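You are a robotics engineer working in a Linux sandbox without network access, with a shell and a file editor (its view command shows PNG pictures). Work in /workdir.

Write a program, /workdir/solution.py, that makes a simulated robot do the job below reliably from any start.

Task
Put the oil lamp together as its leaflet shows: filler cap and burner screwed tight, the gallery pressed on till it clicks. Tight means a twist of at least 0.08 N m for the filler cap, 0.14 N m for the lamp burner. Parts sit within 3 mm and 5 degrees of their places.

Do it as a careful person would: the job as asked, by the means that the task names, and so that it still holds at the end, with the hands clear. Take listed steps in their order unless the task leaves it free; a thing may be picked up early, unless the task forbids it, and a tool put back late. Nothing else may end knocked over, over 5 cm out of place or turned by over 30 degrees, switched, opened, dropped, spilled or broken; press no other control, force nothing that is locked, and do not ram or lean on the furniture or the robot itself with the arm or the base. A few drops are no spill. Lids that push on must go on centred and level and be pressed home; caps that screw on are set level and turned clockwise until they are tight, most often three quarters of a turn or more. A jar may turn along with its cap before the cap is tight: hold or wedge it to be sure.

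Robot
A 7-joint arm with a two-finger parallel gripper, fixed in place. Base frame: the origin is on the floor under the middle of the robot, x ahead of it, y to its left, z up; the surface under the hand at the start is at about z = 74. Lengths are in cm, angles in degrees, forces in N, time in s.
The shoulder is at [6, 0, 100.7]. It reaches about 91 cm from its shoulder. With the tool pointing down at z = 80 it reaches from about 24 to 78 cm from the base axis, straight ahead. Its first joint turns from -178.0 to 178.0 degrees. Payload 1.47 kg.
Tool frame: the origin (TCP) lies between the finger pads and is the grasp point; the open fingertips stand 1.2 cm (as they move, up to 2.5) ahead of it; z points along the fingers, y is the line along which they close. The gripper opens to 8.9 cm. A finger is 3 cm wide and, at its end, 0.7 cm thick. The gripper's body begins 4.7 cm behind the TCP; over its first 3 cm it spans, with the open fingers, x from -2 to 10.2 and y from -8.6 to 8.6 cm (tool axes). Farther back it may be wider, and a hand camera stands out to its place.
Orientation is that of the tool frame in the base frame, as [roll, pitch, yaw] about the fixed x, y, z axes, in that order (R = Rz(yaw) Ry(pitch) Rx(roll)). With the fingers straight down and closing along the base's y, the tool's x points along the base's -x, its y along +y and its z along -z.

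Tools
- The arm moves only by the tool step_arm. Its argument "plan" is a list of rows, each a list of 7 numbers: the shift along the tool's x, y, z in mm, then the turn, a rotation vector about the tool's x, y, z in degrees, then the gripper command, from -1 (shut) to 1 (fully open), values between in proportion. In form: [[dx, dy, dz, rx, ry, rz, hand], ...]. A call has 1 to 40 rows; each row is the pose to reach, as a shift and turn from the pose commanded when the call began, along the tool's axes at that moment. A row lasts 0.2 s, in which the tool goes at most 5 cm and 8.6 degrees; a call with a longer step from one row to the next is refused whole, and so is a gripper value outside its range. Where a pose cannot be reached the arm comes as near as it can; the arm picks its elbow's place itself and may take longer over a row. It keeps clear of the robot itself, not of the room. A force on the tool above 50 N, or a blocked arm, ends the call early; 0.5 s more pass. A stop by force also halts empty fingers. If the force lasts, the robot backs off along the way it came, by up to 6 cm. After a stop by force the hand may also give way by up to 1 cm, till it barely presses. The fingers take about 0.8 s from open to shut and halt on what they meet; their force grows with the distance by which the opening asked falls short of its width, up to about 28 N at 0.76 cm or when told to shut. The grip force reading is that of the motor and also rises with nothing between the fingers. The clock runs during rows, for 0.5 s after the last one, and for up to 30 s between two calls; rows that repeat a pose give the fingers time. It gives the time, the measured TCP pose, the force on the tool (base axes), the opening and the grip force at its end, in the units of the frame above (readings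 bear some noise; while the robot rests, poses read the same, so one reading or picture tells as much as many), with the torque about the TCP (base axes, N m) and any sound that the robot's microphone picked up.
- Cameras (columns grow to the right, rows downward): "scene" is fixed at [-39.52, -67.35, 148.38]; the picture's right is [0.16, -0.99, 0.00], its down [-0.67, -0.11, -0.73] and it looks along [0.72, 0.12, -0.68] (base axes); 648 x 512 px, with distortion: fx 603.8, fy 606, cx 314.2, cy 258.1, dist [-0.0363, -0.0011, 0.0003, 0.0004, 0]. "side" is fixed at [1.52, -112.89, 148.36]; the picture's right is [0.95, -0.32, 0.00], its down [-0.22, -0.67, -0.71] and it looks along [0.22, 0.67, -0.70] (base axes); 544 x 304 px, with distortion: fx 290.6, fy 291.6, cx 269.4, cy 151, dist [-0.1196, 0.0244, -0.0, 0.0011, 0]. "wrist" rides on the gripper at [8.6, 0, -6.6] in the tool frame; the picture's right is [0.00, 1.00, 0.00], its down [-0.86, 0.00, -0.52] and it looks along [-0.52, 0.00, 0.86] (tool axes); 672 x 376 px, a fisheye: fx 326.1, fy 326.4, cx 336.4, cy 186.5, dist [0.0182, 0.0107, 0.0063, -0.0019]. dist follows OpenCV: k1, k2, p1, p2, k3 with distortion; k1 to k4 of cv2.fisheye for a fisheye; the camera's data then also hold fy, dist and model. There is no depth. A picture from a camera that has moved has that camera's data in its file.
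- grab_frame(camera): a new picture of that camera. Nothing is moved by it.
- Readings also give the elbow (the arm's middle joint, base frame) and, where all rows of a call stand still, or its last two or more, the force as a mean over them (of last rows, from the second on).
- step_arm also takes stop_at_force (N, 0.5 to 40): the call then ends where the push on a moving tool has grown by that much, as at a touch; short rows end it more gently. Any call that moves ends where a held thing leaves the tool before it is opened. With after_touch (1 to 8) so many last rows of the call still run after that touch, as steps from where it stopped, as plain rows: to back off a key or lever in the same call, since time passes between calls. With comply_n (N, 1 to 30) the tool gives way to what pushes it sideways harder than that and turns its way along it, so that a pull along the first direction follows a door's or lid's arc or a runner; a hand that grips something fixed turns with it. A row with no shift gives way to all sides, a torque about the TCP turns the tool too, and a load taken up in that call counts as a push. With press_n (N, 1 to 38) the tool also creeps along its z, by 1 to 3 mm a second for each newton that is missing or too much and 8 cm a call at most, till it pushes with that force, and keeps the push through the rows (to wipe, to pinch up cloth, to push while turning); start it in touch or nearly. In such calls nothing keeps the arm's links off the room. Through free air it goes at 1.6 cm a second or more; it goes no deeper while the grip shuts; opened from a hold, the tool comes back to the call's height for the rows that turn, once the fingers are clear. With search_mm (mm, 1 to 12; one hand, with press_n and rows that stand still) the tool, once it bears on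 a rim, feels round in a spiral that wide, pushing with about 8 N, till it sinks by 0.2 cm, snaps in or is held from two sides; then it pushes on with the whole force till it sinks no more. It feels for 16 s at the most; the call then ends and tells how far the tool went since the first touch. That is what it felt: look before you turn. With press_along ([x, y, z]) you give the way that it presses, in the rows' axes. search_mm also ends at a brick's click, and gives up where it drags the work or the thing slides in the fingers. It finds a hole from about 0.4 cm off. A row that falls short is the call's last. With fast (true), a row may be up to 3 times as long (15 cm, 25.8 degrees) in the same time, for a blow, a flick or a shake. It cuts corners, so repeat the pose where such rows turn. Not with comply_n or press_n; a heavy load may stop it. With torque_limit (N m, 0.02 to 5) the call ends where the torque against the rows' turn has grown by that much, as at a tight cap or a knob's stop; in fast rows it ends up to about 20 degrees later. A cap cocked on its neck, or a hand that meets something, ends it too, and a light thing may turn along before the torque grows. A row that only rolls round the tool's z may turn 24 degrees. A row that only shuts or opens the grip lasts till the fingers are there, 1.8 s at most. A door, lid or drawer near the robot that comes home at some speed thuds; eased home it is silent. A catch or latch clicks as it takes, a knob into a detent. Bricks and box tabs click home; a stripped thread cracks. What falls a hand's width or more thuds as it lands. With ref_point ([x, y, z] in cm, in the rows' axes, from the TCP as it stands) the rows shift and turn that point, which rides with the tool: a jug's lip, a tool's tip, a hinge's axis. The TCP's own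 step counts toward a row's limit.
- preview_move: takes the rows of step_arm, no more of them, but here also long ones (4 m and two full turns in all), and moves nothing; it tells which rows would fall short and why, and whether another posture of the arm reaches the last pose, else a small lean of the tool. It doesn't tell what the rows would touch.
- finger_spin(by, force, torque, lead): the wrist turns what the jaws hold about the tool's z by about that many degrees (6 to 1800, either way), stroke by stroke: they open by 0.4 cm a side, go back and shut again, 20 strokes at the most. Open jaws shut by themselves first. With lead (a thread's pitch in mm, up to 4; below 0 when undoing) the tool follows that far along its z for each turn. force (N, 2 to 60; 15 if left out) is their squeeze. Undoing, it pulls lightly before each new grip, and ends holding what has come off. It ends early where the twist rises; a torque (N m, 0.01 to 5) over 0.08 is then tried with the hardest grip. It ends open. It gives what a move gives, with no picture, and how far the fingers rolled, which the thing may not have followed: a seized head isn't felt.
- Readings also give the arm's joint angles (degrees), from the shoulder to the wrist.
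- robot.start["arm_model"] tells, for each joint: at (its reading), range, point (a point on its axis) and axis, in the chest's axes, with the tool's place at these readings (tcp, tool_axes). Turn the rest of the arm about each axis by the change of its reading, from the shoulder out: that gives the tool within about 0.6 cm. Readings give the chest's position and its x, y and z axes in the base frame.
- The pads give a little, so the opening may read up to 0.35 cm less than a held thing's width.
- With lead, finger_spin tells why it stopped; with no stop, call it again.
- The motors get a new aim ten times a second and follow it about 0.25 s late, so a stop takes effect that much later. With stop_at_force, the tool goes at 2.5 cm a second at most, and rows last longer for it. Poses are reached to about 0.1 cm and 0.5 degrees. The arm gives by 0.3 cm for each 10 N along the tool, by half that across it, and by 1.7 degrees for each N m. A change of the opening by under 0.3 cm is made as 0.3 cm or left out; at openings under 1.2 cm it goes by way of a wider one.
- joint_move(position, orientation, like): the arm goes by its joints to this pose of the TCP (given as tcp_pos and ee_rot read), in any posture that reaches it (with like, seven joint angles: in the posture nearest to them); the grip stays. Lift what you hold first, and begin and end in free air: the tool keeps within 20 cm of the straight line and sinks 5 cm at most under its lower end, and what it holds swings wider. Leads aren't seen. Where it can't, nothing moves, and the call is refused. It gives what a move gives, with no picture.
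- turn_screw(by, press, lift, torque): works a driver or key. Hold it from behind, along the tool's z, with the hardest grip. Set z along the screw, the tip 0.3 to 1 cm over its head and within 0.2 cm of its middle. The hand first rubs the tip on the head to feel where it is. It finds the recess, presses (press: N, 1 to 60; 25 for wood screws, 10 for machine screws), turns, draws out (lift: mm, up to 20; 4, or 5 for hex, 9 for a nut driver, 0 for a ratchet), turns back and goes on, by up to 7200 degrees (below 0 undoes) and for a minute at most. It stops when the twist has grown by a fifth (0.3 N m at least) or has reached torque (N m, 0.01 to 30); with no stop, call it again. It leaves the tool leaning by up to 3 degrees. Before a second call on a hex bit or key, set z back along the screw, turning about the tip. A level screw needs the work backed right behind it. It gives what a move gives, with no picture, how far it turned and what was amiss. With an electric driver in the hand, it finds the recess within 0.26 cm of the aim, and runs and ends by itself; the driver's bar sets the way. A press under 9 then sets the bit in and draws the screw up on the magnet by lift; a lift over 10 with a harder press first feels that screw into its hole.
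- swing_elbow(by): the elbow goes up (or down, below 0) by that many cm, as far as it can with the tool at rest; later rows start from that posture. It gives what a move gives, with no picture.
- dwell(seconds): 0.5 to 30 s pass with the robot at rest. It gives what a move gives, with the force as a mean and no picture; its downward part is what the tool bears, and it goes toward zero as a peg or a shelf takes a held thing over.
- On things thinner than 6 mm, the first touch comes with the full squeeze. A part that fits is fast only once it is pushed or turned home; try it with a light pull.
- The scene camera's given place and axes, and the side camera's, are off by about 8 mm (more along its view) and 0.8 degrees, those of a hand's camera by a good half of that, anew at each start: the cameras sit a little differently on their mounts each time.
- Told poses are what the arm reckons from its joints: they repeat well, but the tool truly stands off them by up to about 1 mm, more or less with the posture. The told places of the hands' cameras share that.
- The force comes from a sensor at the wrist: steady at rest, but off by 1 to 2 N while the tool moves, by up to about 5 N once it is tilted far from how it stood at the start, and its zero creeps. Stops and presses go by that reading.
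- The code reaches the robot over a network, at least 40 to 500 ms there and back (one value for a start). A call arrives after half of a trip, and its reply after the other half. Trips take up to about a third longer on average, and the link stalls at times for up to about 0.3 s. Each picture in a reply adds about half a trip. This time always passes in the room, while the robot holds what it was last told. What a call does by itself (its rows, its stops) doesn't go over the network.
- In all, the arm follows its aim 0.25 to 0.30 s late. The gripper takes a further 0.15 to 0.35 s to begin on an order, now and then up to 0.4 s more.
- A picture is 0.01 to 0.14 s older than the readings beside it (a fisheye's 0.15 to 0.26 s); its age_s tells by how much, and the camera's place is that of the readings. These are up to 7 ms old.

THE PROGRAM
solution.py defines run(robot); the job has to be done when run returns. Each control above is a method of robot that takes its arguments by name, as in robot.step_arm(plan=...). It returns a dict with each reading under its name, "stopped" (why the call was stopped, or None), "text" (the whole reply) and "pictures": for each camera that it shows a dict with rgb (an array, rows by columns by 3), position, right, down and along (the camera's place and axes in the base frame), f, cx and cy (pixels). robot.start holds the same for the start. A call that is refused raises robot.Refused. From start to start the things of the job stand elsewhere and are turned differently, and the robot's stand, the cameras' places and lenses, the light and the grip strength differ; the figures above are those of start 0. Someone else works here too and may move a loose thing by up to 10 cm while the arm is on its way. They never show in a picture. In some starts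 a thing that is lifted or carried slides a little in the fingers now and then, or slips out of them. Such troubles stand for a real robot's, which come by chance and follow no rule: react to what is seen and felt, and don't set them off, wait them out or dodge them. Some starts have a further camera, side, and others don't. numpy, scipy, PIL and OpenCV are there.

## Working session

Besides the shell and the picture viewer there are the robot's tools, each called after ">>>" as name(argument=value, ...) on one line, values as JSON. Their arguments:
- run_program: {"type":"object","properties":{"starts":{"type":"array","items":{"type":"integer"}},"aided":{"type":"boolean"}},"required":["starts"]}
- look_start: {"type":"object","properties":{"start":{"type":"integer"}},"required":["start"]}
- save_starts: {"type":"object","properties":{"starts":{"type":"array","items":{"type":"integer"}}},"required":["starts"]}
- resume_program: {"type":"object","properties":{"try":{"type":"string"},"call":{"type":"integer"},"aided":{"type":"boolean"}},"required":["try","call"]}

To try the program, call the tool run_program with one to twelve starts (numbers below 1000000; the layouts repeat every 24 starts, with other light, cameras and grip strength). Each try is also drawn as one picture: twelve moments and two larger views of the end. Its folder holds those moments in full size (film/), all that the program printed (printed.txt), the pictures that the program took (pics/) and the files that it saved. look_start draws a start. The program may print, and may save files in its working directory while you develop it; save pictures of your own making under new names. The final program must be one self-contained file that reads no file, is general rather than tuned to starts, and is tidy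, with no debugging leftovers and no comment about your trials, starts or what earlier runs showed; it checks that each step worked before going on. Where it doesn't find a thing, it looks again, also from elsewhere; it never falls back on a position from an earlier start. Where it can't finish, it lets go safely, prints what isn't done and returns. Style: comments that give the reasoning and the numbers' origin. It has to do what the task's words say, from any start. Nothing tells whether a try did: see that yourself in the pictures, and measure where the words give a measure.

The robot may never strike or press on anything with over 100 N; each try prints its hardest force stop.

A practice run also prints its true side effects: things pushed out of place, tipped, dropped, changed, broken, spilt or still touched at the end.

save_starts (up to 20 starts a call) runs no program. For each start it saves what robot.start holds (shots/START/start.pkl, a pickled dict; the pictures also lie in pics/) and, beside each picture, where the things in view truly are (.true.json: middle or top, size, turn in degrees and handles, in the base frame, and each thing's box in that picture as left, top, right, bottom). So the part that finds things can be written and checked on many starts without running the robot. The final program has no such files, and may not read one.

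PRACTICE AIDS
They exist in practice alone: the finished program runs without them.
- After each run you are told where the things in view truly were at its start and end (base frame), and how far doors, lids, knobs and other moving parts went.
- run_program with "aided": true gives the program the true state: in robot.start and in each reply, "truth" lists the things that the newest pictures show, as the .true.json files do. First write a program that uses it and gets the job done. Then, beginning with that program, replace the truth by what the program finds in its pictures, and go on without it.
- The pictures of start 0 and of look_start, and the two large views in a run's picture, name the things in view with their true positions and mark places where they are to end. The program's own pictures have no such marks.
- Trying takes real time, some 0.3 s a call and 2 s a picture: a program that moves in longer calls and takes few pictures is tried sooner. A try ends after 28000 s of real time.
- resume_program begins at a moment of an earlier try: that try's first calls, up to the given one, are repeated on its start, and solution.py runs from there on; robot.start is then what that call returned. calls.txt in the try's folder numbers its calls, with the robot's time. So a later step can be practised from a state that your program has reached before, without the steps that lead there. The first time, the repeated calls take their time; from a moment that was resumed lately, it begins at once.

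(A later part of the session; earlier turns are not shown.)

```bash
cd /workdir; ls; wc -l src/*.py tools/*.py; cat src/a_head.py src/b_parts.py
```

```text
pics
runs
shots
solution.py
src
start0
tools
v
   31 src/a_head.py
   16 src/b_parts.py
  212 src/c_vision.py
   26 src/d_hand.py
   93 src/e_arm.py
   50 tools/base.py
    5 tools/build.py
   15 tools/dev.py
   34 tools/fit0.py
   51 tools/fit1.py
   30 tools/geo.py
   32 tools/kin.py
   14 tools/mont.py
    7 tools/x1.py
   57 tools/xlib.py
  673 total
"""Put an oil lamp together in the order of its leaflet."""
import cv2
import numpy as np
from scipy.spatial.transform import Rotation

UP = np.array([0.0, 0.0, 1.0])


def unit(v):
    v = np.asarray(v, float)
    return v / (np.linalg.norm(v, axis=-1, keepdims=True) + 1e-12)


def turn(axis, degrees):
    return Rotation.from_rotvec(unit(axis) * np.radians(degrees)).as_matrix()


def heading(degrees):
    return np.array([np.cos(np.radians(degrees)), np.sin(np.radians(degrees)), 0.0])


def angle(a, b):
    return float(np.degrees(np.arccos(np.clip(unit(a) @ unit(b), -1, 1))))


def swing(a, b):
    """The shortest rotation that takes direction a to direction b."""
    axis = np.cross(a, b)
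    if np.linalg.norm(axis) < 1e-9:
        axis = np.cross(a, [0.6, 0.8, 0.0] if abs(a[2]) > 0.5 else UP)
    return turn(axis, angle(a, b))


OUTLINES = {
    "font": [(0, 0), (5.97, 0), (5.97, 0.5), (5.0, 1.0), (3.4, 1.72), (1.78, 2.2), (1.78, 2.8), (3.8, 3.66), (6.17, 5.26), (6.17, 7.4), (4.73, 8.0), (1.87, 8.47), (1.87, 9.8), (0.79, 9.8), (0.79, 13.55), (0.57, 13.55), (0.57, 10), (0, 10)],
    "neck": [(0, 0), (0.7, 0), (0.7, 1.2), (0, 1.2)],
    "cap": [(0, 1.4), (0.8, 1.4), (0.8, 0), (1.08, 0), (1.08, 1.58), (0.91, 1.8), (0, 1.8)],
    "wick": [(0.87, 0), (1.16, 0), (1.16, 4), (0.87, 4)],
    "burner": [(1.95, 0), (2.42, 0), (2.42, 1.3), (2.6, 1.3), (2.6, 1.45), (1.47, 1.45), (1.47, 4.66), (1.23, 4.66), (1.23, 1.25), (1.95, 1.25)],
    "ring": [(6.0, 0.67), (6.88, 0.67), (6.88, 1.98), (6.65, 1.98), (6.65, 0.9), (6.0, 0.9)],
    "hub": [(1.55, 0), (2.41, 0), (2.41, 0.3), (1.55, 0.3)],
    "gallery": [(1.53, 0), (1.85, 0), (1.85, 1.2), (2.55, 1.2), (2.55, 2.95), (2.28, 2.95), (2.28, 1.47), (1.53, 1.47)],
    "spreader": [(0, 0), (0.49, 0), (0.49, 1.6), (0.78, 1.6), (0.78, 2.0), (0.94, 2.12), (0.94, 3.15), (0.75, 3.4), (0, 3.4)],
    "chimney": [(0, 0), (2.18, 0), (2.18, 2.6), (2.47, 4.06), (2.62, 5.5), (2.46, 7.24), (1.93, 10.34), (1.82, 14.5), (0, 14.5)],
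    "shade": [(6.16, 0), (6.49, 0), (6.47, 1.62), (5.98, 3.86), (4.81, 6.0), (3.25, 7.3), (3.25, 9.0), (2.89, 9.0), (2.89, 7.3), (5.6, 4.1)],
    "cover": [(0, 0), (1.5, 0), (1.5, 0.7), (2.22, 0.7), (2.22, 0.92), (0.7, 1.2), (0.7, 2.6), (0, 2.8)],
}
```

```bash
cd /workdir; cat src/c_vision.py src/d_hand.py src/e_arm.py
```

```text
class Shape:
    """A turned part: its closed outline of (radius, height), counterclockwise."""

    def __init__(self, outline, clear=False):
        self.outline = np.array(outline, float)
        self.clear = clear
        self.radius, self.height = self.outline.max(0)
        self.sides = np.roll(self.outline, -1, 0) - self.outline
        self.normals = unit(self.sides[:, ::-1] * [1, -1])
        self.sharp = (self.normals * np.roll(self.normals, 1, 0)).sum(1) < np.cos(np.radians(50))

    def hides(self, points, eye):
        """Which points the part hides from the eye, all in the part's own frame."""
        rays = unit(eye - points)
        middle = np.array([0, 0, self.height / 2]) - points
        miss = (middle ** 2).sum(1) - np.maximum((middle * rays).sum(1), 0) ** 2
        near = np.flatnonzero(miss < self.radius ** 2 + self.height ** 2 / 4)
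        (x, y, z), (dx, dy, dz) = points[near].T[..., None], rays[near].T[..., None]
        # Each side of the outline sweeps a cone, which a ray meets at the roots of a quadratic.
        (nr, nz), (r0, z0) = self.normals.T, self.outline.T
        level, climb = nr * r0 + nz * (z0 - z), -nz * dz
        a = nr ** 2 * (dx * dx + dy * dy) - climb ** 2
        b = nr ** 2 * (x * dx + y * dy) - level * climb
        square = b * b - a * (nr ** 2 * (x * x + y * y) - level ** 2)
        hidden = np.zeros(len(points), bool)
        for sign in (1, -1):
            t = (sign * np.sqrt(np.maximum(square, 0)) - b) / (a + 1e-12)
            dr, dh = np.hypot(x + t * dx, y + t * dy) - r0, z + t * dz - z0
            share = (dr * self.sides[:, 0] + dh * self.sides[:, 1]) / (self.sides ** 2).sum(1)
            on_side = (np.abs(dr * nr + dh * nz) < 1e-3) & (share >= 0) & (share <= 1)
            hidden[near] |= (on_side & (t > 0.25)).any(1)
        return hidden

    def edges(self, eye, gap):
        """Points on the rims and contours that the eye sees, their tangents and outward normals."""
        far, bearing = np.hypot(eye[0], eye[1]) + 1e-6, np.arctan2(eye[1], eye[0])

        def spun(rz, phi):
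            return np.stack([rz[:, 0] * np.cos(phi + bearing), rz[:, 0] * np.sin(phi + bearing), rz[:, 1]], 1)

        def spread(counts):
            index = np.repeat(np.arange(len(counts)), counts)
            return index, (np.arange(len(index)) - (np.cumsum(counts) - counts)[index] + 0.5) / counts[index]

        # A rim shows where one of its two faces turns away, or where it is a sharp crease.
        k, share = spread(np.ceil(2 * np.pi * self.outline[:, 0] / gap).astype(int))
        phi, rz = share * 2 * np.pi, self.outline[k]
        sight = np.stack([far * np.cos(phi) - rz[:, 0], eye[2] - rz[:, 1]], 1)
        a, b = (self.normals[k] * sight).sum(1), (self.normals[k - 1] * sight).sum(1)
        keep = (a * b < 0) | (self.sharp[k] & ((a > 0) | self.clear))
        k, phi, rz, a, b = k[keep], phi[keep], rz[keep], a[keep], b[keep]
        points, tangents = [spun(rz, phi)], [spun(np.tile([1.0, 0.0], (len(k), 1)), phi + np.pi / 2)]
        outward = [spun(self.normals[k] + self.normals[k - 1], phi) * (a * b < 0)[:, None]]
        # A wall's contour lies where the line of sight grazes it.
        k, share = spread(np.round(np.linalg.norm(self.sides, axis=1) / gap).astype(int))
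        rz, n = self.outline[k] + self.sides[k] * share[:, None], self.normals[k]
        cosine = (n[:, 0] * rz[:, 0] - n[:, 1] * (eye[2] - rz[:, 1])) / (n[:, 0] * far + 1e-9)
        keep = (np.abs(cosine) < 1) & (n[:, 0] > 0.05)
        for sign in (1, -1):
            phi = sign * np.arccos(cosine[keep])
            points.append(spun(rz[keep], phi))
            tangents.append(spun(unit(self.sides[k[keep]]), phi))
            outward.append(spun(n[keep], phi))
        points, tangents, outward = map(np.concatenate, (points, tangents, outward))
        seen = np.ones(len(points), bool) if self.clear else ~self.hides(points, eye)
        return points[seen], tangents[seen], outward[seen]


class Body:
    """A shape at a place: the middle of its underside, and the direction of its axis."""

    def __init__(self, shape, base, axis=UP):
        self.shape, self.base, self.axis = shape, np.array(base, float), unit(axis)
        self.frame = swing(UP, self.axis)

    def at(self, height):
        return self.base + self.axis * height

    @property
    def middle(self):
        return self.at(self.shape.height / 2)

    def moved(self, rotation, shift):
        return Body(self.shape, rotation @ self.base + shift, rotation @ self.axis)

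    def local(self, points):
        return (points - self.base) @ self.frame

    def hides(self, points, eye):
        return self.shape.hides(self.local(points), self.local(eye))

    def edges(self, eye, gap):
        points, tangents, outward = self.shape.edges(self.local(eye), gap)
        return points @ self.frame.T + self.base, tangents @ self.frame.T, outward @ self.frame.T


class View:
    """A picture with its camera; `mount` corrects the told place and axes of the camera."""

    def __init__(self, picture, mount=np.zeros(6)):
        self.lens = {k: picture.get(k) for k in ("f", "fy", "cx", "cy", "dist", "model")}
        self.told = np.array(picture["position"], float), np.array([picture[k] for k in ("right", "down", "along")])
        self.image = cv2.GaussianBlur(picture["rgb"].astype(np.float32), (0, 0), 0.6)
        self.light = cv2.GaussianBlur(self.image.mean(2), (0, 0), 4) + 25
        self.blocked = np.zeros(self.light.shape, np.uint8)
        self.correct(mount)

    def correct(self, mount):
        position, axes = self.told
        self.eye = position + mount[:3] @ axes
        self.axes = Rotation.from_rotvec(mount[3:]).as_matrix().T @ axes

    def project(self, points):
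        x, y, z = np.moveaxis((points - self.eye) @ self.axes.T, -1, 0)
        k = self.lens["dist"]
        if self.lens["model"] == "fisheye":
            r = np.sqrt(x * x + y * y) + 1e-9
            theta = np.minimum(np.arctan2(r, z), 1.5)
            t = theta * theta
            scale = theta * (1 + t * (k[0] + t * (k[1] + t * (k[2] + t * k[3])))) / r
        else:
            z = np.maximum(z, 1e-3)
            t = np.minimum((x * x + y * y) / (z * z), 2.0)
            scale = (1 + t * (k[0] + t * k[1])) / z
        return np.stack([self.lens["f"] * x * scale + self.lens["cx"], self.lens["fy"] * y * scale + self.lens["cy"]], -1)

    def shows(self, pixels, border=4):
        rows, columns = self.blocked.shape
        u, v = pixels[..., 0], pixels[..., 1]
        inside = (u > border) & (u < columns - border) & (v > border) & (v < rows - border)
        return inside & (self.blocked[np.clip(v, 0, rows - 1).astype(int), np.clip(u, 0, columns - 1).astype(int)] == 0)

    def pixel_size(self, point):
        return np.linalg.norm(point - self.eye) / self.lens["f"]

    def outline(self, body, others=(), gap=3.0):
        """Visible edge points of a body: in space, in the picture, their normals there, and which are contours."""
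        points, tangents, outward = body.edges(self.eye, gap * self.pixel_size(body.middle))
        pixels = self.project(points)
        keep = self.shows(pixels)
        for other in others:
            if not other.shape.clear and keep.any():
                keep[keep] = ~other.hides(points[keep], self.eye)
        points, pixels, outward = points[keep], pixels[keep], outward[keep]
        normals = unit(self.project(points + 0.01 * tangents[keep]) - pixels)[:, ::-1] * [1, -1]
        normals[((self.project(points + 0.01 * outward) - pixels) * normals).sum(1) < 0] *= -1
        return points, pixels, normals, outward.any(1)

    def find_edges(self, pixels, normals, reach):
        """Along each normal, the offset in pixels of the likeliest edge, and how far to trust it."""
        steps = np.arange(-2 * np.ceil(reach) - 4, 2 * np.ceil(reach) + 5) / 2
        lines = pixels[:, None] + normals[:, None] * steps[:, None]
        beside = normals[:, None, ::-1] * [1.2, -1.2]
        colours = sum(sample(self.image, lines + k * beside) for k in (-1, 0, 1)) / 3
        change = colours[:, 2:] - colours[:, :-2]
        # Shadows and highlights change the brightness alone, so a change of hue counts more.
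        tint = unit(colours[:, 1:-1] + 10)
        brighter = (change * tint).sum(2)
        strength = np.sqrt(brighter ** 2 + 6 * np.maximum((change ** 2).sum(2) - brighter ** 2, 0))
        strength /= sample(self.light, pixels[:, None])
        a, b, c = strength[:, :-2], strength[:, 1:-1], strength[:, 2:]
        offsets = steps[2:-2] + 0.25 * (a - c) / np.minimum(a - 2 * b + c, -1e-9)
        trust = b * b / (b * b + 0.12 ** 2)
        merit = np.where((b >= a) & (b > c), trust * b ** 0.3 * np.exp(-(steps[2:-2] / reach) ** 2), 0)
        best = np.arange(len(pixels)), merit.argmax(1)
        found = merit[best] > 0
        return np.where(found, offsets[best], 0), trust[best] * found

    def leverage(self, points, pixels, normals):
        """Pixels along the normal for each cm that a point moves along x, y and z."""
        moved = self.project(points[:, None] + 0.01 * np.eye(3))
        return ((moved - pixels[:, None]) * normals[:, None]).sum(2) / 0.01


def sample(image, pixels):
    pixels = np.asarray(pixels, np.float32)
    return cv2.remap(image, pixels, None, cv2.INTER_LINEAR, borderMode=cv2.BORDER_REPLICATE)


def fit(body, views, others=(), reaches=(6, 4, 3, 2, 2), slack=(1, 1, 1, 20, 20), axes=np.eye(3)):
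    """Move a body till its edges meet those in the views.

    `slack` is how far it may be off: cm along the columns of `axes`, then degrees about the first two.
    """
    prior = np.diag(1 / np.r_[slack[:3], np.radians(slack[3:])] ** 2)
    total = np.zeros(5)
    for reach in reaches:
        normal, right = prior.copy(), -prior @ total
        for view in views:
            rows, offsets, weights, _ = edge_rows(body, view, others, reach)
            rows = np.c_[rows[:, :3] @ axes, rows[:, 3:] @ axes[:, :2]]
            normal += rows.T @ (rows * weights[:, None])
            right += rows.T @ (offsets * weights)
        step = np.linalg.solve(normal, right)
        total += step
        rotation = Rotation.from_rotvec(axes[:, :2] @ step[3:]).as_matrix()
        body = body.moved(rotation, body.middle - rotation @ body.middle + axes @ step[:3])
    return body


def edge_rows(body, view, others, reach):
    """Linear equations from a shift and a turn about the body's middle to the offsets of its edges."""
    points, pixels, normals, _ = view.outline(body, others)
    if len(points) < 5:
        return np.zeros((0, 6)), np.zeros(0), np.zeros(0), np.zeros((0, 3))
    offsets, trust = view.find_edges(pixels, normals, reach)
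    lever = view.leverage(points, pixels, normals)
    # Neighbouring edge points err alike, so each counts as good to one pixel only.
    weights = trust / (1 + (offsets / (0.45 * reach)) ** 2)
    return np.c_[lever, np.cross(points - body.middle, lever)], offsets, weights, points


FULL_OPENING = 8.88
CAMERA = np.array([8.65, 0.0, -6.65])
CAMERA_AXIS = np.array([-0.517, 0.0, 0.856])


def fingertip(opening):
    """How far the fingertips stand ahead of the TCP: they ride on parallel links 5.5 cm long."""
    return np.sqrt(5.5 ** 2 - (opening / 2 - 0.9) ** 2) - 3.0


def finger_boxes(opening):
    """Pads, their backs and the knuckles, as ranges of x, y and z in the tool frame."""
    y, z = opening / 2, fingertip(opening)
    one = [((-1.5, 1.5), (y, y + 0.7), (z - 4.2, z)),
           ((-0.9, 0.9), (y + 0.7, y + 1.35), (z - 4.2, z - 0.9)),
           ((-1.5, 1.5), (y - 0.1, y + 2.1), (z - 7.0, z - 3.9))]
    return np.array(one + [(xs, (-ys[1], -ys[0]), zs) for xs, ys, zs in one])


def box_points(box, gap):
    """Points at most `gap` apart on the faces of a box."""
    ticks = [np.linspace(low, high, int(np.ceil((high - low) / gap)) + 1) for low, high in box]
    points = np.stack(np.meshgrid(*ticks), -1).reshape(-1, 3)
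    return points[(points[:, :, None] == np.asarray(box)).any((1, 2))]


class Arm:
    """The robot's calls, in base-frame poses, and its kinematics."""

    def __init__(self, robot):
        self.robot = robot
        self.opening = FULL_OPENING
        self.read(robot.start)
        model = robot.start["arm_model"]
        chest, chest_axes = np.array(robot.start["chest position"]), np.array(robot.start["chest axes"])
        self.limits = np.array(model["range"]).T
        tool_axes = Rotation.from_matrix((np.array(model["tool_axes"]) @ chest_axes).T).as_matrix()
        self.zero = np.array(model["at"]), np.array(model["tcp"]) @ chest_axes + chest, tool_axes
        self.pivots = np.array(model["point"]) @ chest_axes + chest
        self.hinges = unit(np.array(model["axis"]) @ chest_axes)
        self.shoulder = self.pivots[0]

    def read(self, reply):
        self.p = np.array(reply["tcp_pos"], float)
        self.R = Rotation.from_euler("xyz", reply["ee_rot"], degrees=True).as_matrix()
        self.q = np.array(reply["joint angles"], float)
        self.width = reply["gripper_width"]
        self.force = np.array(reply["force"], float)
        self.reply = reply
        return reply

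    def forward(self, q):
        """Tool poses, joint places and joint axes for rows of joint angles."""
        q0, p0, R0 = self.zero
        change = np.radians(np.atleast_2d(q) - q0)[..., None, None]
        R, t = np.tile(np.eye(3), (len(change), 1, 1)), np.zeros(3)
        pivots, hinges = [], []
        for j, (pivot, hinge) in enumerate(zip(self.pivots, self.hinges)):
            pivots.append(R @ pivot + t)
            hinges.append(R @ hinge)
            K = np.cross(np.eye(3), hinge)
            R = R @ (np.eye(3) + np.sin(change[:, j]) * K + (1 - np.cos(change[:, j])) * K @ K)
            t = pivots[-1] - R @ pivot
        return R @ p0 + t, R @ R0, np.stack(pivots, 1), np.stack(hinges, 1)

    def inverse(self, p, R, q, rounds=40):
        """Joint angles near rows q that give poses (p, R) with the elbow up, and which of them do."""
        q = np.array(np.atleast_2d(q), float)
        for left in range(rounds, 0, -1):
            at, axes, pivots, hinges = self.forward(q)
            error = np.c_[(p - at) / 30, Rotation.from_matrix(R @ axes.transpose(0, 2, 1)).as_rotvec()]
            Jt = np.concatenate([np.cross(hinges, at[:, None] - pivots) / 30, hinges], 2)
            J = Jt.transpose(0, 2, 1)
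            wish = -np.radians(q) * [0, 0, 0.2, 0, 0.02, 0, 0] * (left > 6)
            rest = error[..., None] - J @ wish[..., None]
            step = wish + (Jt @ np.linalg.solve(J @ Jt + 1e-3 * np.eye(6), rest))[..., 0]
            step *= np.minimum(1, 0.5 / (np.abs(step).max(1, keepdims=True) + 1e-9))
            q = np.clip(q + np.degrees(step), self.limits[0] + 8, self.limits[1] - 8)
        return q, np.linalg.norm(error, axis=1) < 0.003

    def postures(self, p, R):
        """A posture for each of the poses (p, R), and a cost that is infinite where there is none."""
        p, R = np.reshape(p, (-1, 3)), np.reshape(R, (-1, 3, 3))
        bearing = np.arctan2(p[:, 1] - self.shoulder[1], p[:, 0] - self.shoulder[0])
        seed = np.tile([0.0, 20, 0, 100, 0, 60, 0], (len(p), 1))
        seed[:, 0] = np.degrees(bearing)
        # Start the last joint at the roll that the pose asks for.
        axes = self.forward(seed)[1]
        rest = Rotation.from_matrix(axes.transpose(0, 2, 1) @ R).as_quat()
        seed[:, 6] = (np.degrees(2 * np.arctan2(rest[:, 2], rest[:, 3])) + 180) % 360 - 180
        q, good = self.inverse(p, R, seed)
        # The arm is straight with its elbow joint at 157 degrees; near there it moves badly.
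        stretch = np.maximum(q[:, 3] - 120, 0)
        cost = np.abs(q[:, 2]) / 60 + (q[:, 4] / 100) ** 2 + (q[:, 6] / 130) ** 4 + (stretch / 20) ** 2
        return q, np.where(good & (q[:, 3] < 147), cost, np.inf)

    def run(self, poses, **options):
        """Send rows that lead through the poses, given in the base frame."""
        hand = float(np.clip(2 * self.opening / FULL_OPENING - 1, -1, 1))
        plan = [[*map(float, self.R.T @ (p - self.p) * 10),
                 *map(float, Rotation.from_matrix(self.R.T @ R).as_rotvec(degrees=True)), hand] for p, R in poses]
        return self.read(self.robot.step_arm(plan=plan, **options))

    def move(self, p, R=None, stride=3.0, **options):
        """Go along a straight line in rows of at most `stride` cm."""
        swivel = Rotation.from_matrix(self.R.T @ (self.R if R is None else R)).as_rotvec()
        rows = int(np.clip(np.ceil(max(np.linalg.norm(p - self.p) / stride, np.linalg.norm(swivel) / 0.12)), 1, 39))
        shares = np.r_[1:rows + 1, rows] / rows
        return self.run([(self.p + (p - self.p) * s, self.R @ Rotation.from_rotvec(swivel * s).as_matrix())
                         for s in shares], **options)

    def shift(self, by, **options):
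        return self.move(self.p + by, **options)

    def grip(self, opening):
        self.opening = min(opening, FULL_OPENING)
        return self.run([(self.p, self.R)])
```

```bash
cd /workdir; cat tools/xlib.py tools/x1.py tools/dev.py tools/build.py tools/fit0.py
```

```text
import pickle,time
np.set_printoptions(precision=3,suppress=True,linewidth=170)
DOWN=np.diag([1.,-1,-1])
def tool(az,tilt=0,roll=0): return turn(UP,az)@turn([0,1,0],-tilt)@DOWN@turn(UP,roll)
class X:
    def __init__(s,robot):
        s.r=robot; s.n=0
        if 'arm_model' not in robot.start:
            d=pickle.load(open('/workdir/shots/1/start.pkl','rb')); st=robot.start; robot.start=d; s.a=Arm(robot); robot.start=st; s.a.read(st)
        else: s.a=Arm(robot)
    def say(s,tag):
        d=s.a.reply; extra={k:v for k,v in d.items() if k not in('text','tcp_pos','ee_rot','force','moment','gripper_width','grip_force','joint angles','elbow','chest position','chest axes','truth','pictures','clock','arm_model') and v is not None and 'joints allow' not in k}
        print(tag,'t',d['clock'],s.a.p,d['ee_rot'],'F',d['force'],'M',d['moment'],'w',d['gripper_width'],d['grip_force'],extra)
    def truth(s,*names):
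        for t in s.a.reply.get('truth',[]):
            if t['name'].split()[-1] in names: print('   ',t['name'],t['centre'],t['yaw'],t['tilt'])
    def travel(s,p,R):
        a=s.a; q,c=a.postures(p,R); q=q[0]
        n=int(np.ceil(np.abs(q-a.q).max()/5))+1
        while True:
            P,Rs,_,_=a.forward(a.q+np.linspace(0,1,n+1)[:,None]*(q-a.q))
            if np.linalg.norm(np.diff(P,axis=0),axis=1).max()<4.3 and np.degrees(Rotation.from_matrix(Rs[1:]@Rs[:-1].transpose(0,2,1)).magnitude()).max()<7.6: break
            n+=2
        poses=list(zip(P[1:-1],Rs[1:-1]))+[(np.array(p,float),R)]*2
        for i in range(0,len(poses),40): a.run(poses[i:i+40])
        print('travel cost',c,'want',q.round(),'got',a.q,'err',a.p-p,a.reply['stopped'])
    def shot(s,name,cam='wrist'):
        d=s.r.grab_frame(camera=cam); pic=d['pictures'][cam]
        pickle.dump(dict(pic=pic,p=s.a.p,R=s.a.R,truth={t['name']:t for t in d.get('truth',[])},w=s.a.width),open(f'{name}.pkl','wb'))
        return pic
S={n:Shape(o,n=='chimney') for n,o in OUTLINES.items()}
MOUNT=pickle.load(open('/workdir/v/mount1.pkl','rb'))
def view(x,name):
    v=View(x.shot(name),MOUNT); a=x.a
    for b in finger_boxes(a.width):
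        cv2.fillConvexPoly(v.blocked,cv2.convexHull(np.round(v.project(box_points(b,1)@a.R.T+a.p)).astype(np.int32)),1)
    return v
def jm(x,p,R):
    a=x.a; q,c=a.postures(p,R); t=time.time()
    a.read(x.r.joint_move(position=[float(v) for v in p],orientation=Rotation.from_matrix(R).as_euler('xyz',degrees=True).tolist(),like=q[0].tolist())); print('jm',c,q[0].round(),a.q,a.p-p,round(time.time()-t,1))
def pick(x,n,base,R,h,depth,w,off=np.zeros(3),safe=93):
    a=x.a; b=Body(S[n],base); tcp=b.at(h)+off-R[:,2]*(fingertip(w)-depth)
    if a.p[2]<safe: a.shift(UP*(safe-a.p[2]))
    a.grip(w+1.6); jm(x,np.r_[tcp[:2],max(safe-6,tcp[2]+4)],R); a.move(tcp,R,stop_at_force=6,stride=1); x.say(n+' down')
    a.grip(0); x.say('grip'); x.truth(n)
    held=b.moved(a.R.T,-a.R.T@a.p); a.shift(UP*6); return held
def align(x,n,held,R,font,z,others=(),safe=0):
    a=x.a; b=held.moved(R,np.zeros(3)); tcp=font.at(z)-b.base
    if safe: jm(x,np.r_[a.p[:2]*0.8,safe],a.R)
    jm(x,tcp+UP*2.5,R); a.move(tcp,R)
    for k in range(2):
        v=view(x,f'{n}{k}'); b0=held.moved(a.R,a.p)
        b=fit(b0,[v],others,slack=(.5,.5,.05,5,1),axes=a.R[:,[0,2,1]]) if 0 else fit(b0,[v],others,slack=(.3,.1,.3,1,5),axes=a.R)
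        f=fit(font,[v],[b,*others],slack=(.5,.5,.01,.01,.01))
        print('  inhand shift',a.R.T@(b.base-b0.base),'axis',b.axis,'font',f.base,'err',(f.base-b.base)[:2]); x.truth(n,'font')
        if k==0: a.shift((f.base-b.base)*[1,1,0])
    return f,b
def run(robot):
    x=X(robot); a=x.a; a.opening=0
    a.grip(6.5); a.shift(UP*1.5); a.grip(4.2); x.say('closed'); x.truth('gallery')
    a.shift(-UP*1.5,stride=0.2,stop_at_force=4); x.say('touch'); view(x,'tips')
    for F in (10,16,22,28,34,38):
        a.run([(a.p,a.R)]*5,press_n=F,comply_n=2); x.say(f'press{F}'); x.truth('gallery','font')
    a.shift(UP*4); view(x,'gallery3'); x.truth('gallery','ring')
import sys,pickle,glob,json,os,time
sys.path.insert(0,'/workdir/tools')
from mont import mont
for f in sorted(glob.glob('/workdir/src/[a-y]_*.py')): exec(compile(open(f).read(),f,'exec'))
np.set_printoptions(precision=3,suppress=True,linewidth=170)
def crop(view,bodies,c,half,n=400,others=(),draw=True):
    d=unit(c-view.eye); r=unit(np.cross(d,UP)); up=np.cross(r,d)
    u,v=np.meshgrid(np.linspace(-half,half,n),np.linspace(half,-half,n))
    im=cv2.remap(view.image[:,:,::-1].copy(),view.project(c+u[...,None]*r+v[...,None]*up).astype(np.float32),None,cv2.INTER_CUBIC)
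    im=np.clip(im*min(2.0,120/im.mean()),0,255).astype(np.uint8)
    for b in bodies if draw else []:
        P,_,_,con=view.outline(b,[o for o in list(bodies)+list(others) if o is not b],gap=2.5)
        q=P-view.eye; q=view.eye+q*(np.linalg.norm(c-view.eye)/(q@d))[:,None]-c
        for x,y,k in zip((q@r+half)/2/half*(n-1),(half-q@up)/2/half*(n-1),con): cv2.circle(im,(int(round(x)),int(round(y))),1,(255,0,255) if k else (255,255,0),-1)
    return im
import glob,sys
s=''.join(open(f).read() for f in sorted(glob.glob('/workdir/src/[a-y]_*.py')))
for f in sys.argv[1:]: s+='\n'+open(f).read()
open('/workdir/solution.py','w').write(s)
compile(s,'solution.py','exec')
exec(open('/workdir/tools/dev.py').read())
import re
D={}
for r in ['004','005']:
    for f in glob.glob(f'runs/{r}_start1/*.pkl'): D[r+os.path.basename(f)[:-4]]=pickle.load(open(f,'rb'))
truth={t['name']:t for c in ['scene','side'] for t in json.load(open(f'shots/1/pics/000_{c}.true.json'))['things']}
# feature based calibration as an independent reference
from scipy.optimize import least_squares
names=sorted(D); V=[View(D[n]['pic']) for n in names]
def rays(v,uv):
    K=np.array([[v.lens['f'],0,v.lens['cx']],[0,v.lens['fy'],v.lens['cy']],[0,0,1]])
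    x=cv2.fisheye.undistortPoints(uv[None].astype(np.float64),K,np.array(v.lens['dist'],float))[0]
    return unit(np.c_[x,np.ones(len(x))])
sift=cv2.SIFT_create(contrastThreshold=0.02,enable_precise_upscale=True); F=[]
for n,v in zip(names,V):
    g=cv2.cvtColor(D[n]['pic']['rgb'],cv2.COLOR_RGB2GRAY); m=np.full(g.shape,255,np.uint8); m[250:,90:230]=0; m[250:,440:580]=0
    k,d=sift.detectAndCompute(g,m); F.append((rays(v,np.array([x.pt for x in k])),d))
bf=cv2.BFMatcher(); M=[]
for i in range(len(V)):
    for j in range(i):
        if not 3<np.linalg.norm(V[i].eye-V[j].eye)<35: continue
        m=[(a.queryIdx,a.trainIdx) for a,b in bf.knnMatch(F[i][1],F[j][1],2) if a.distance<0.65*b.distance]
        if len(m)>8: m=np.array(m); M.append((i,j,F[i][0][m[:,0]],F[j][0][m[:,1]]))
def res(x):
    for v in V: v.correct(x)
    o=[]
    for i,j,a,b in M:
        a=a@V[i].axes; b=b@V[j].axes; t=unit(V[j].eye-V[i].eye)
        o.append((np.cross(a,b)@t)/np.sqrt((np.cross(t,a)**2).sum(1)+(np.cross(t,b)**2).sum(1))*326)
    return np.concatenate(o)
x=np.zeros(6)
for s in [5,1,0.4]:
    x=least_squares(res,x,loss='cauchy',f_scale=s,x_scale=[1,1,1,.03,.03,.03]).x; r=res(x); print(len(M),len(r),x[:3],np.degrees(x[3:]),np.median(np.abs(r)))
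pickle.dump(x,open('v/mount1.pkl','wb'))
```

```bash
cd /workdir; ls start0 start0/pics shots/1 shots/1/pics v | head -80; cat shots/1/pics/000_scene.true.json | head -c 3500; cat tools/mont.py tools/geo.py
```

```text
shots/1:
pics
start.pkl

shots/1/pics:
000_scene.json
000_scene.png
000_scene.true.json
000_side.json
000_side.png
000_side.true.json
000_wrist.json
000_wrist.png
000_wrist.true.json

start0:
pics

start0/pics:
000_scene.json
000_scene.png
000_side.json
000_side.png
000_wrist.json
000_wrist.png

v:
a.png
b.png
c.png
leaf0.png
mount1.pkl
scene0.png
scene1.png
scene2.png
scene3.png
{"time_s": 0.0, "things": [{"name": "lamp font", "centre": [65.9, -4.7, 80.8], "size": [12.4, 12.4, 13.6], "yaw": -162.0, "tilt": 0, "foot_top_z": [74.0, 87.6], "box": [267, 252, 325, 322]}, {"name": "tube wick", "centre": [73.4, 13.8, 77.0], "size": [2.3, 2.3, 4.0], "yaw": 68.0, "tilt": 0, "foot_top_z": [75.0, 79.0], "box": [274, 229, 284, 248]}, {"name": "shade ring", "centre": [71.1, 29.6, 75.9], "size": [13.8, 13.8, 2.0], "yaw": 86.0, "tilt": 0, "foot_top_z": [74.9, 76.9], "box": [210, 197, 264, 232]}, {"name": "flame spreader", "centre": [51.7, 22.6, 76.7], "size": [1.9, 1.9, 3.4], "yaw": 163.0, "tilt": 0, "foot_top_z": [75.0, 78.4], "box": [176, 246, 185, 261]}, {"name": "lamp chimney", "centre": [51.3, -37.4, 82.2], "size": [5.2, 5.2, 14.5], "yaw": 69.0, "tilt": 0, "foot_top_z": [75.0, 89.5], "box": [318, 368, 348, 442]}, {"name": "lamp shade", "centre": [71.3, -25.5, 79.5], "size": [13.0, 13.0, 9.0], "yaw": -20.0, "tilt": 0, "foot_top_z": [75.0, 84.0], "box": [344, 301, 409, 369]}, {"name": "dust cover", "centre": [67.2, -42.6, 76.4], "size": [4.4, 4.4, 2.8], "yaw": 97.0, "tilt": 0, "foot_top_z": [75.0, 77.8], "box": [406, 396, 430, 415]}, {"name": "filler cap", "centre":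 [57.5, 26.0, 75.9], "size": [2.2, 2.2, 1.8], "yaw": 156.0, "tilt": 0, "foot_top_z": [75.0, 76.8], "box": [192, 236, 201, 247]}, {"name": "lamp burner", "centre": [51.8, 33.6, 77.3], "size": [5.2, 5.2, 4.7], "yaw": 118.0, "tilt": 0, "foot_top_z": [75.0, 79.7], "box": [151, 218, 172, 243]}, {"name": "chimney gallery", "centre": [64.7, 14.2, 76.5], "size": [5.1, 5.1, 3.0], "yaw": -81.0, "tilt": 0, "foot_top_z": [75.0, 78.0], "box": [236, 241, 258, 262]}, {"name": "burner board", "centre": [62.6, 23.2, 75.3], "size": [28.0, 26.0, 2.6], "yaw": -95.0, "tilt": 0, "foot_top_z": [74.0, 76.6], "box": [152, 203, 292, 295]}]}import sys, cv2, numpy as np
def mont(files, cols, scale, out, labels=None):
    ims=[cv2.imread(f) if isinstance(f,str) else f for f in files]
    ims=[cv2.resize(i,None,fx=scale,fy=scale,interpolation=cv2.INTER_CUBIC if scale>1 else cv2.INTER_AREA) for i in ims]
    h=max(i.shape[0] for i in ims); w=max(i.shape[1] for i in ims)
    rows=(len(ims)+cols-1)//cols
    M=np.zeros((rows*h,cols*w,3),np.uint8)
    for k,i in enumerate(ims):
        r,c=divmod(k,cols); M[r*h:r*h+i.shape[0],c*w:c*w+i.shape[1]]=i
        if labels: cv2.putText(M,str(labels[k]),(c*w+4,r*h+16),0,0.55,(0,0,255),2)
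    cv2.imwrite(out,M)
if __name__=='__main__':
    out,cols,scale=sys.argv[1],int(sys.argv[2]),float(sys.argv[3])
    mont(sys.argv[4:],cols,scale,out,[f.split('/')[-1][:12] for f in sys.argv[4:]])
import numpy as np, cv2, pickle
def proj(pic,P):
    P=np.asarray(P,float); M=np.array([pic['right'],pic['down'],pic['along']])
    q=(P-pic['position'])@M.T; k=pic['dist']
    if pic['model']=='fisheye':
        r=np.hypot(q[...,0],q[...,1])+1e-12; th=np.arctan2(r,q[...,2]); t2=th*th
        s=th*(1+t2*(k[0]+t2*(k[1]+t2*(k[2]+t2*k[3]))))/r; x,y=q[...,0]*s,q[...,1]*s
    else:
        a,b=q[...,0]/q[...,2],q[...,1]/q[...,2]; r2=a*a+b*b; s=1+r2*(k[0]+r2*(k[1]+r2*k[4]))
        x=a*s+2*k[2]*a*b+k[3]*(r2+2*a*a); y=b*s+k[2]*(r2+2*b*b)+2*k[3]*a*b
    return np.stack([pic['f']*x+pic['cx'],pic['fy']*y+pic['cy']],-1)
def upright(pic,c,half,n=500,grid=True,halfv=None):
    "resample on the vertical plane through c facing the camera"
    c=np.asarray(c,float); d=c-pic['position']; d[2]=0; d/=np.linalg.norm(d); r=np.array([d[1],-d[0],0])
    halfv=halfv or half; m=int(n*halfv/half)
    u,v=np.meshgrid(np.linspace(-half,half,n),np.linspace(halfv,-halfv,m))
    uv=proj(pic,c+u[...,None]*r+v[...,None]*np.array([0,0,1.])).astype(np.float32)
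    im=cv2.remap(np.ascontiguousarray(pic['rgb'][:,:,::-1]),uv[...,0],uv[...,1],cv2.INTER_CUBIC)
    if grid:
        for z in range(int(c[2]-halfv)+1,int(c[2]+halfv)+1):
            y=int((c[2]+halfv-z)/2/halfv*(m-1)); cv2.line(im,(0,y),(10,y),(0,0,255)); cv2.putText(im,str(z),(12,y+4),0,.35,(0,0,255))
        for x in range(-int(half),int(half)+1):
            X=int((x+half)/2/half*(n-1)); cv2.line(im,(X,m-10),(X,m),(0,0,255))
    return im
def virt(pic,c,half,n=500):
    "pinhole view aimed at c, world up"
    c=np.asarray(c,float); d=c-pic['position']; d/=np.linalg.norm(d); r=np.cross(d,[0,0,1.]); r/=np.linalg.norm(r); up=np.cross(r,d)
    u,v=np.meshgrid(np.linspace(-half,half,n),np.linspace(half,-half,n))
    uv=proj(pic,c+u[...,None]*r+v[...,None]*up).astype(np.float32)
    return cv2.remap(np.ascontiguousarray(pic['rgb'][:,:,::-1]),uv[...,0],uv[...,1],cv2.INTER_CUBIC)
```

View /workdir/start0/pics/000_scene.png

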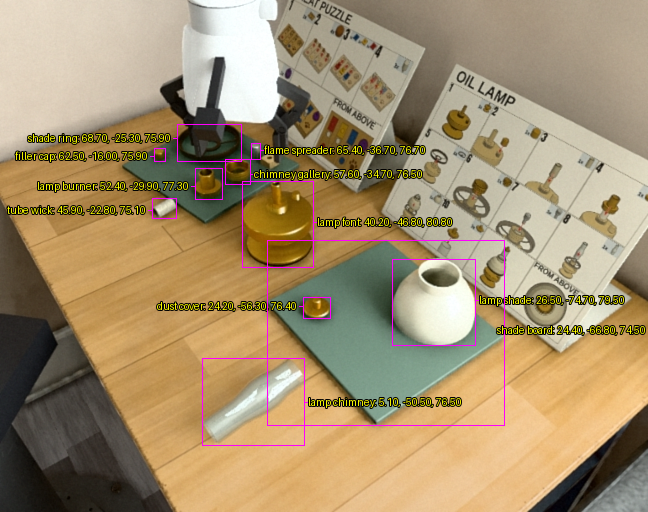

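```bash
cd /workdir; ls runs; for r in 013 014 015; do echo == $r; tail -n 14 runs/${r}_start1/calls.txt | cut -c1-170; done; cat runs/015_start1/printed.txt | cut -c1-260
```

```text
004_start1
005_start1
006_start5
007_start5
008_start1
009_start1
010_start1
011_start1
012_start1
013_start1
014_start1
015_start1
== 013
117 295.1 s joint_move
118 299.8 s joint_move
119 301.1 s step_arm
120 301.4 s grab_frame
121 302.9 s step_arm
122 303.2 s grab_frame
123 307.2 s step_arm
124 307.6 s grab_frame
125 309.8 s step_arm
126 311.8 s step_arm
127 313.9 s step_arm
128 315.9 s step_arm
129 318.0 s step_arm
130 318.3 s grab_frame
== 014
98 240.7 s step_arm
99 242.1 s step_arm
100 243.3 s step_arm
101 244.6 s step_arm
102 245.8 s step_arm
103 247.1 s step_arm
104 248.4 s step_arm
105 249.6 s step_arm
106 250.9 s step_arm
107 252.1 s step_arm
108 253.4 s step_arm
109 254.7 s step_arm
110 256.0 s step_arm
111 257.2 s step_arm
== 015
123 307.1 s step_arm
124 308.7 s step_arm
125 309.9 s step_arm
126 311.6 s step_arm
127 313.1 s step_arm
128 313.4 s grab_frame
129 315.4 s step_arm
130 317.8 s step_arm
131 320.1 s step_arm
132 322.6 s step_arm
133 325.2 s step_arm
134 327.6 s step_arm
135 328.9 s step_arm
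136 329.2 s grab_frame
closed t 311.6 [65.57 -4.78 90.06] [179.9, 0.0, 90.2] F [-2.2, 0.1, 4.4] M [0.0, 0.02, 0.0] w 4.25 0.5 {'mean force': [-1.72, 0.08, 2.11]}
    chimney gallery [65.6, -4.7, 86.2] 87.0 0
touch t 313.1 [65.61 -4.79 90.15] [179.9, 0.0, 90.2] F [0.1, -0.2, 0.6] M [0.03, -0.03, 0.0] w 3.64 0.1 {'stopped': "stopped in row 3: the force on the tool changed by as much as was asked; the commanded pose now lies on the row's line, as far along as the too
press10 t 315.4 [65.66 -4.82 90.04] [179.6, 0.0, 90.2] F [-2.5, 0.4, 10.5] M [0.04, 0.08, 0.0] w 4.25 0.8 {'mean force': [-1.98, 0.28, 8.0]}
    lamp font [65.6, -4.6, 80.8] 152.0 0
    chimney gallery [65.6, -4.7, 86.2] 87.0 0
press16 t 317.8 [65.69 -4.83 89.79] [-179.9, -0.3, 90.2] F [0.3, 0.6, 11.7] M [0.04, -0.1, 0.0] w 5.13 3.1 {'mean force': [-2.38, 0.06, 14.09]}
    lamp font [65.6, -4.6, 80.8] 152.0 0
    chimney gallery [65.6, -4.7, 86.2] 87.0 0
press22 t 320.1 [65.71 -4.82 89.97] [-179.8, 0.0, 90.2] F [-3.1, 0.6, 23.7] M [-0.06, 0.07, 0.03] w 3.91 5.6 {'mean force': [-2.71, 0.3, 19.71], 'heard': 'snap'}
    lamp font [65.6, -4.6, 80.8] 152.0 0
    chimney gallery [65.6, -4.7, 86.1] 87.0 0
press28 t 322.6 [65.81 -4.8  89.96] [-179.8, 0.1, 90.2] F [-0.2, 0.1, 1.6] M [0.02, -0.01, 0.0] w 4.22 0.0 {'stopped': 'stopped in row 5: the held thing left the tool; the commanded pose is now the measured one', 'mean force': [-2.51, 0.26, 26.61], 'stopped in
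    lamp font [65.6, -4.6, 80.8] 152.0 0
    chimney gallery [65.6, -4.6, 86.1] 87.0 0
press34 t 325.2 [66.29 -4.79 89.92] [179.7, 0.0, 90.2] F [-0.7, 1.1, 28.1] M [-0.11, -0.41, 0.0] w 3.6 10.1 {'mean force': [-5.29, 0.38, 24.38]}
    lamp font [65.6, -4.6, 80.8] 152.0 0
    chimney gallery [65.6, -4.7, 86.1] 87.0 0
press38 t 327.6 [65.74 -4.76 88.17] [-178.3, 0.0, 90.1] F [-9.7, 1.2, 28.8] M [0.0, 0.68, -0.02] w 6.87 17.8 {'mean force': [-5.95, 0.81, 30.99]}
    lamp font [65.6, -4.6, 80.8] 152.0 0
    chimney gallery [65.6, -4.6, 86.1] 87.0 0
    shade ring [65.6, -4.7, 85.1] 68.0 0
    chimney gallery [65.6, -4.6, 86.1] 87.0 0
```

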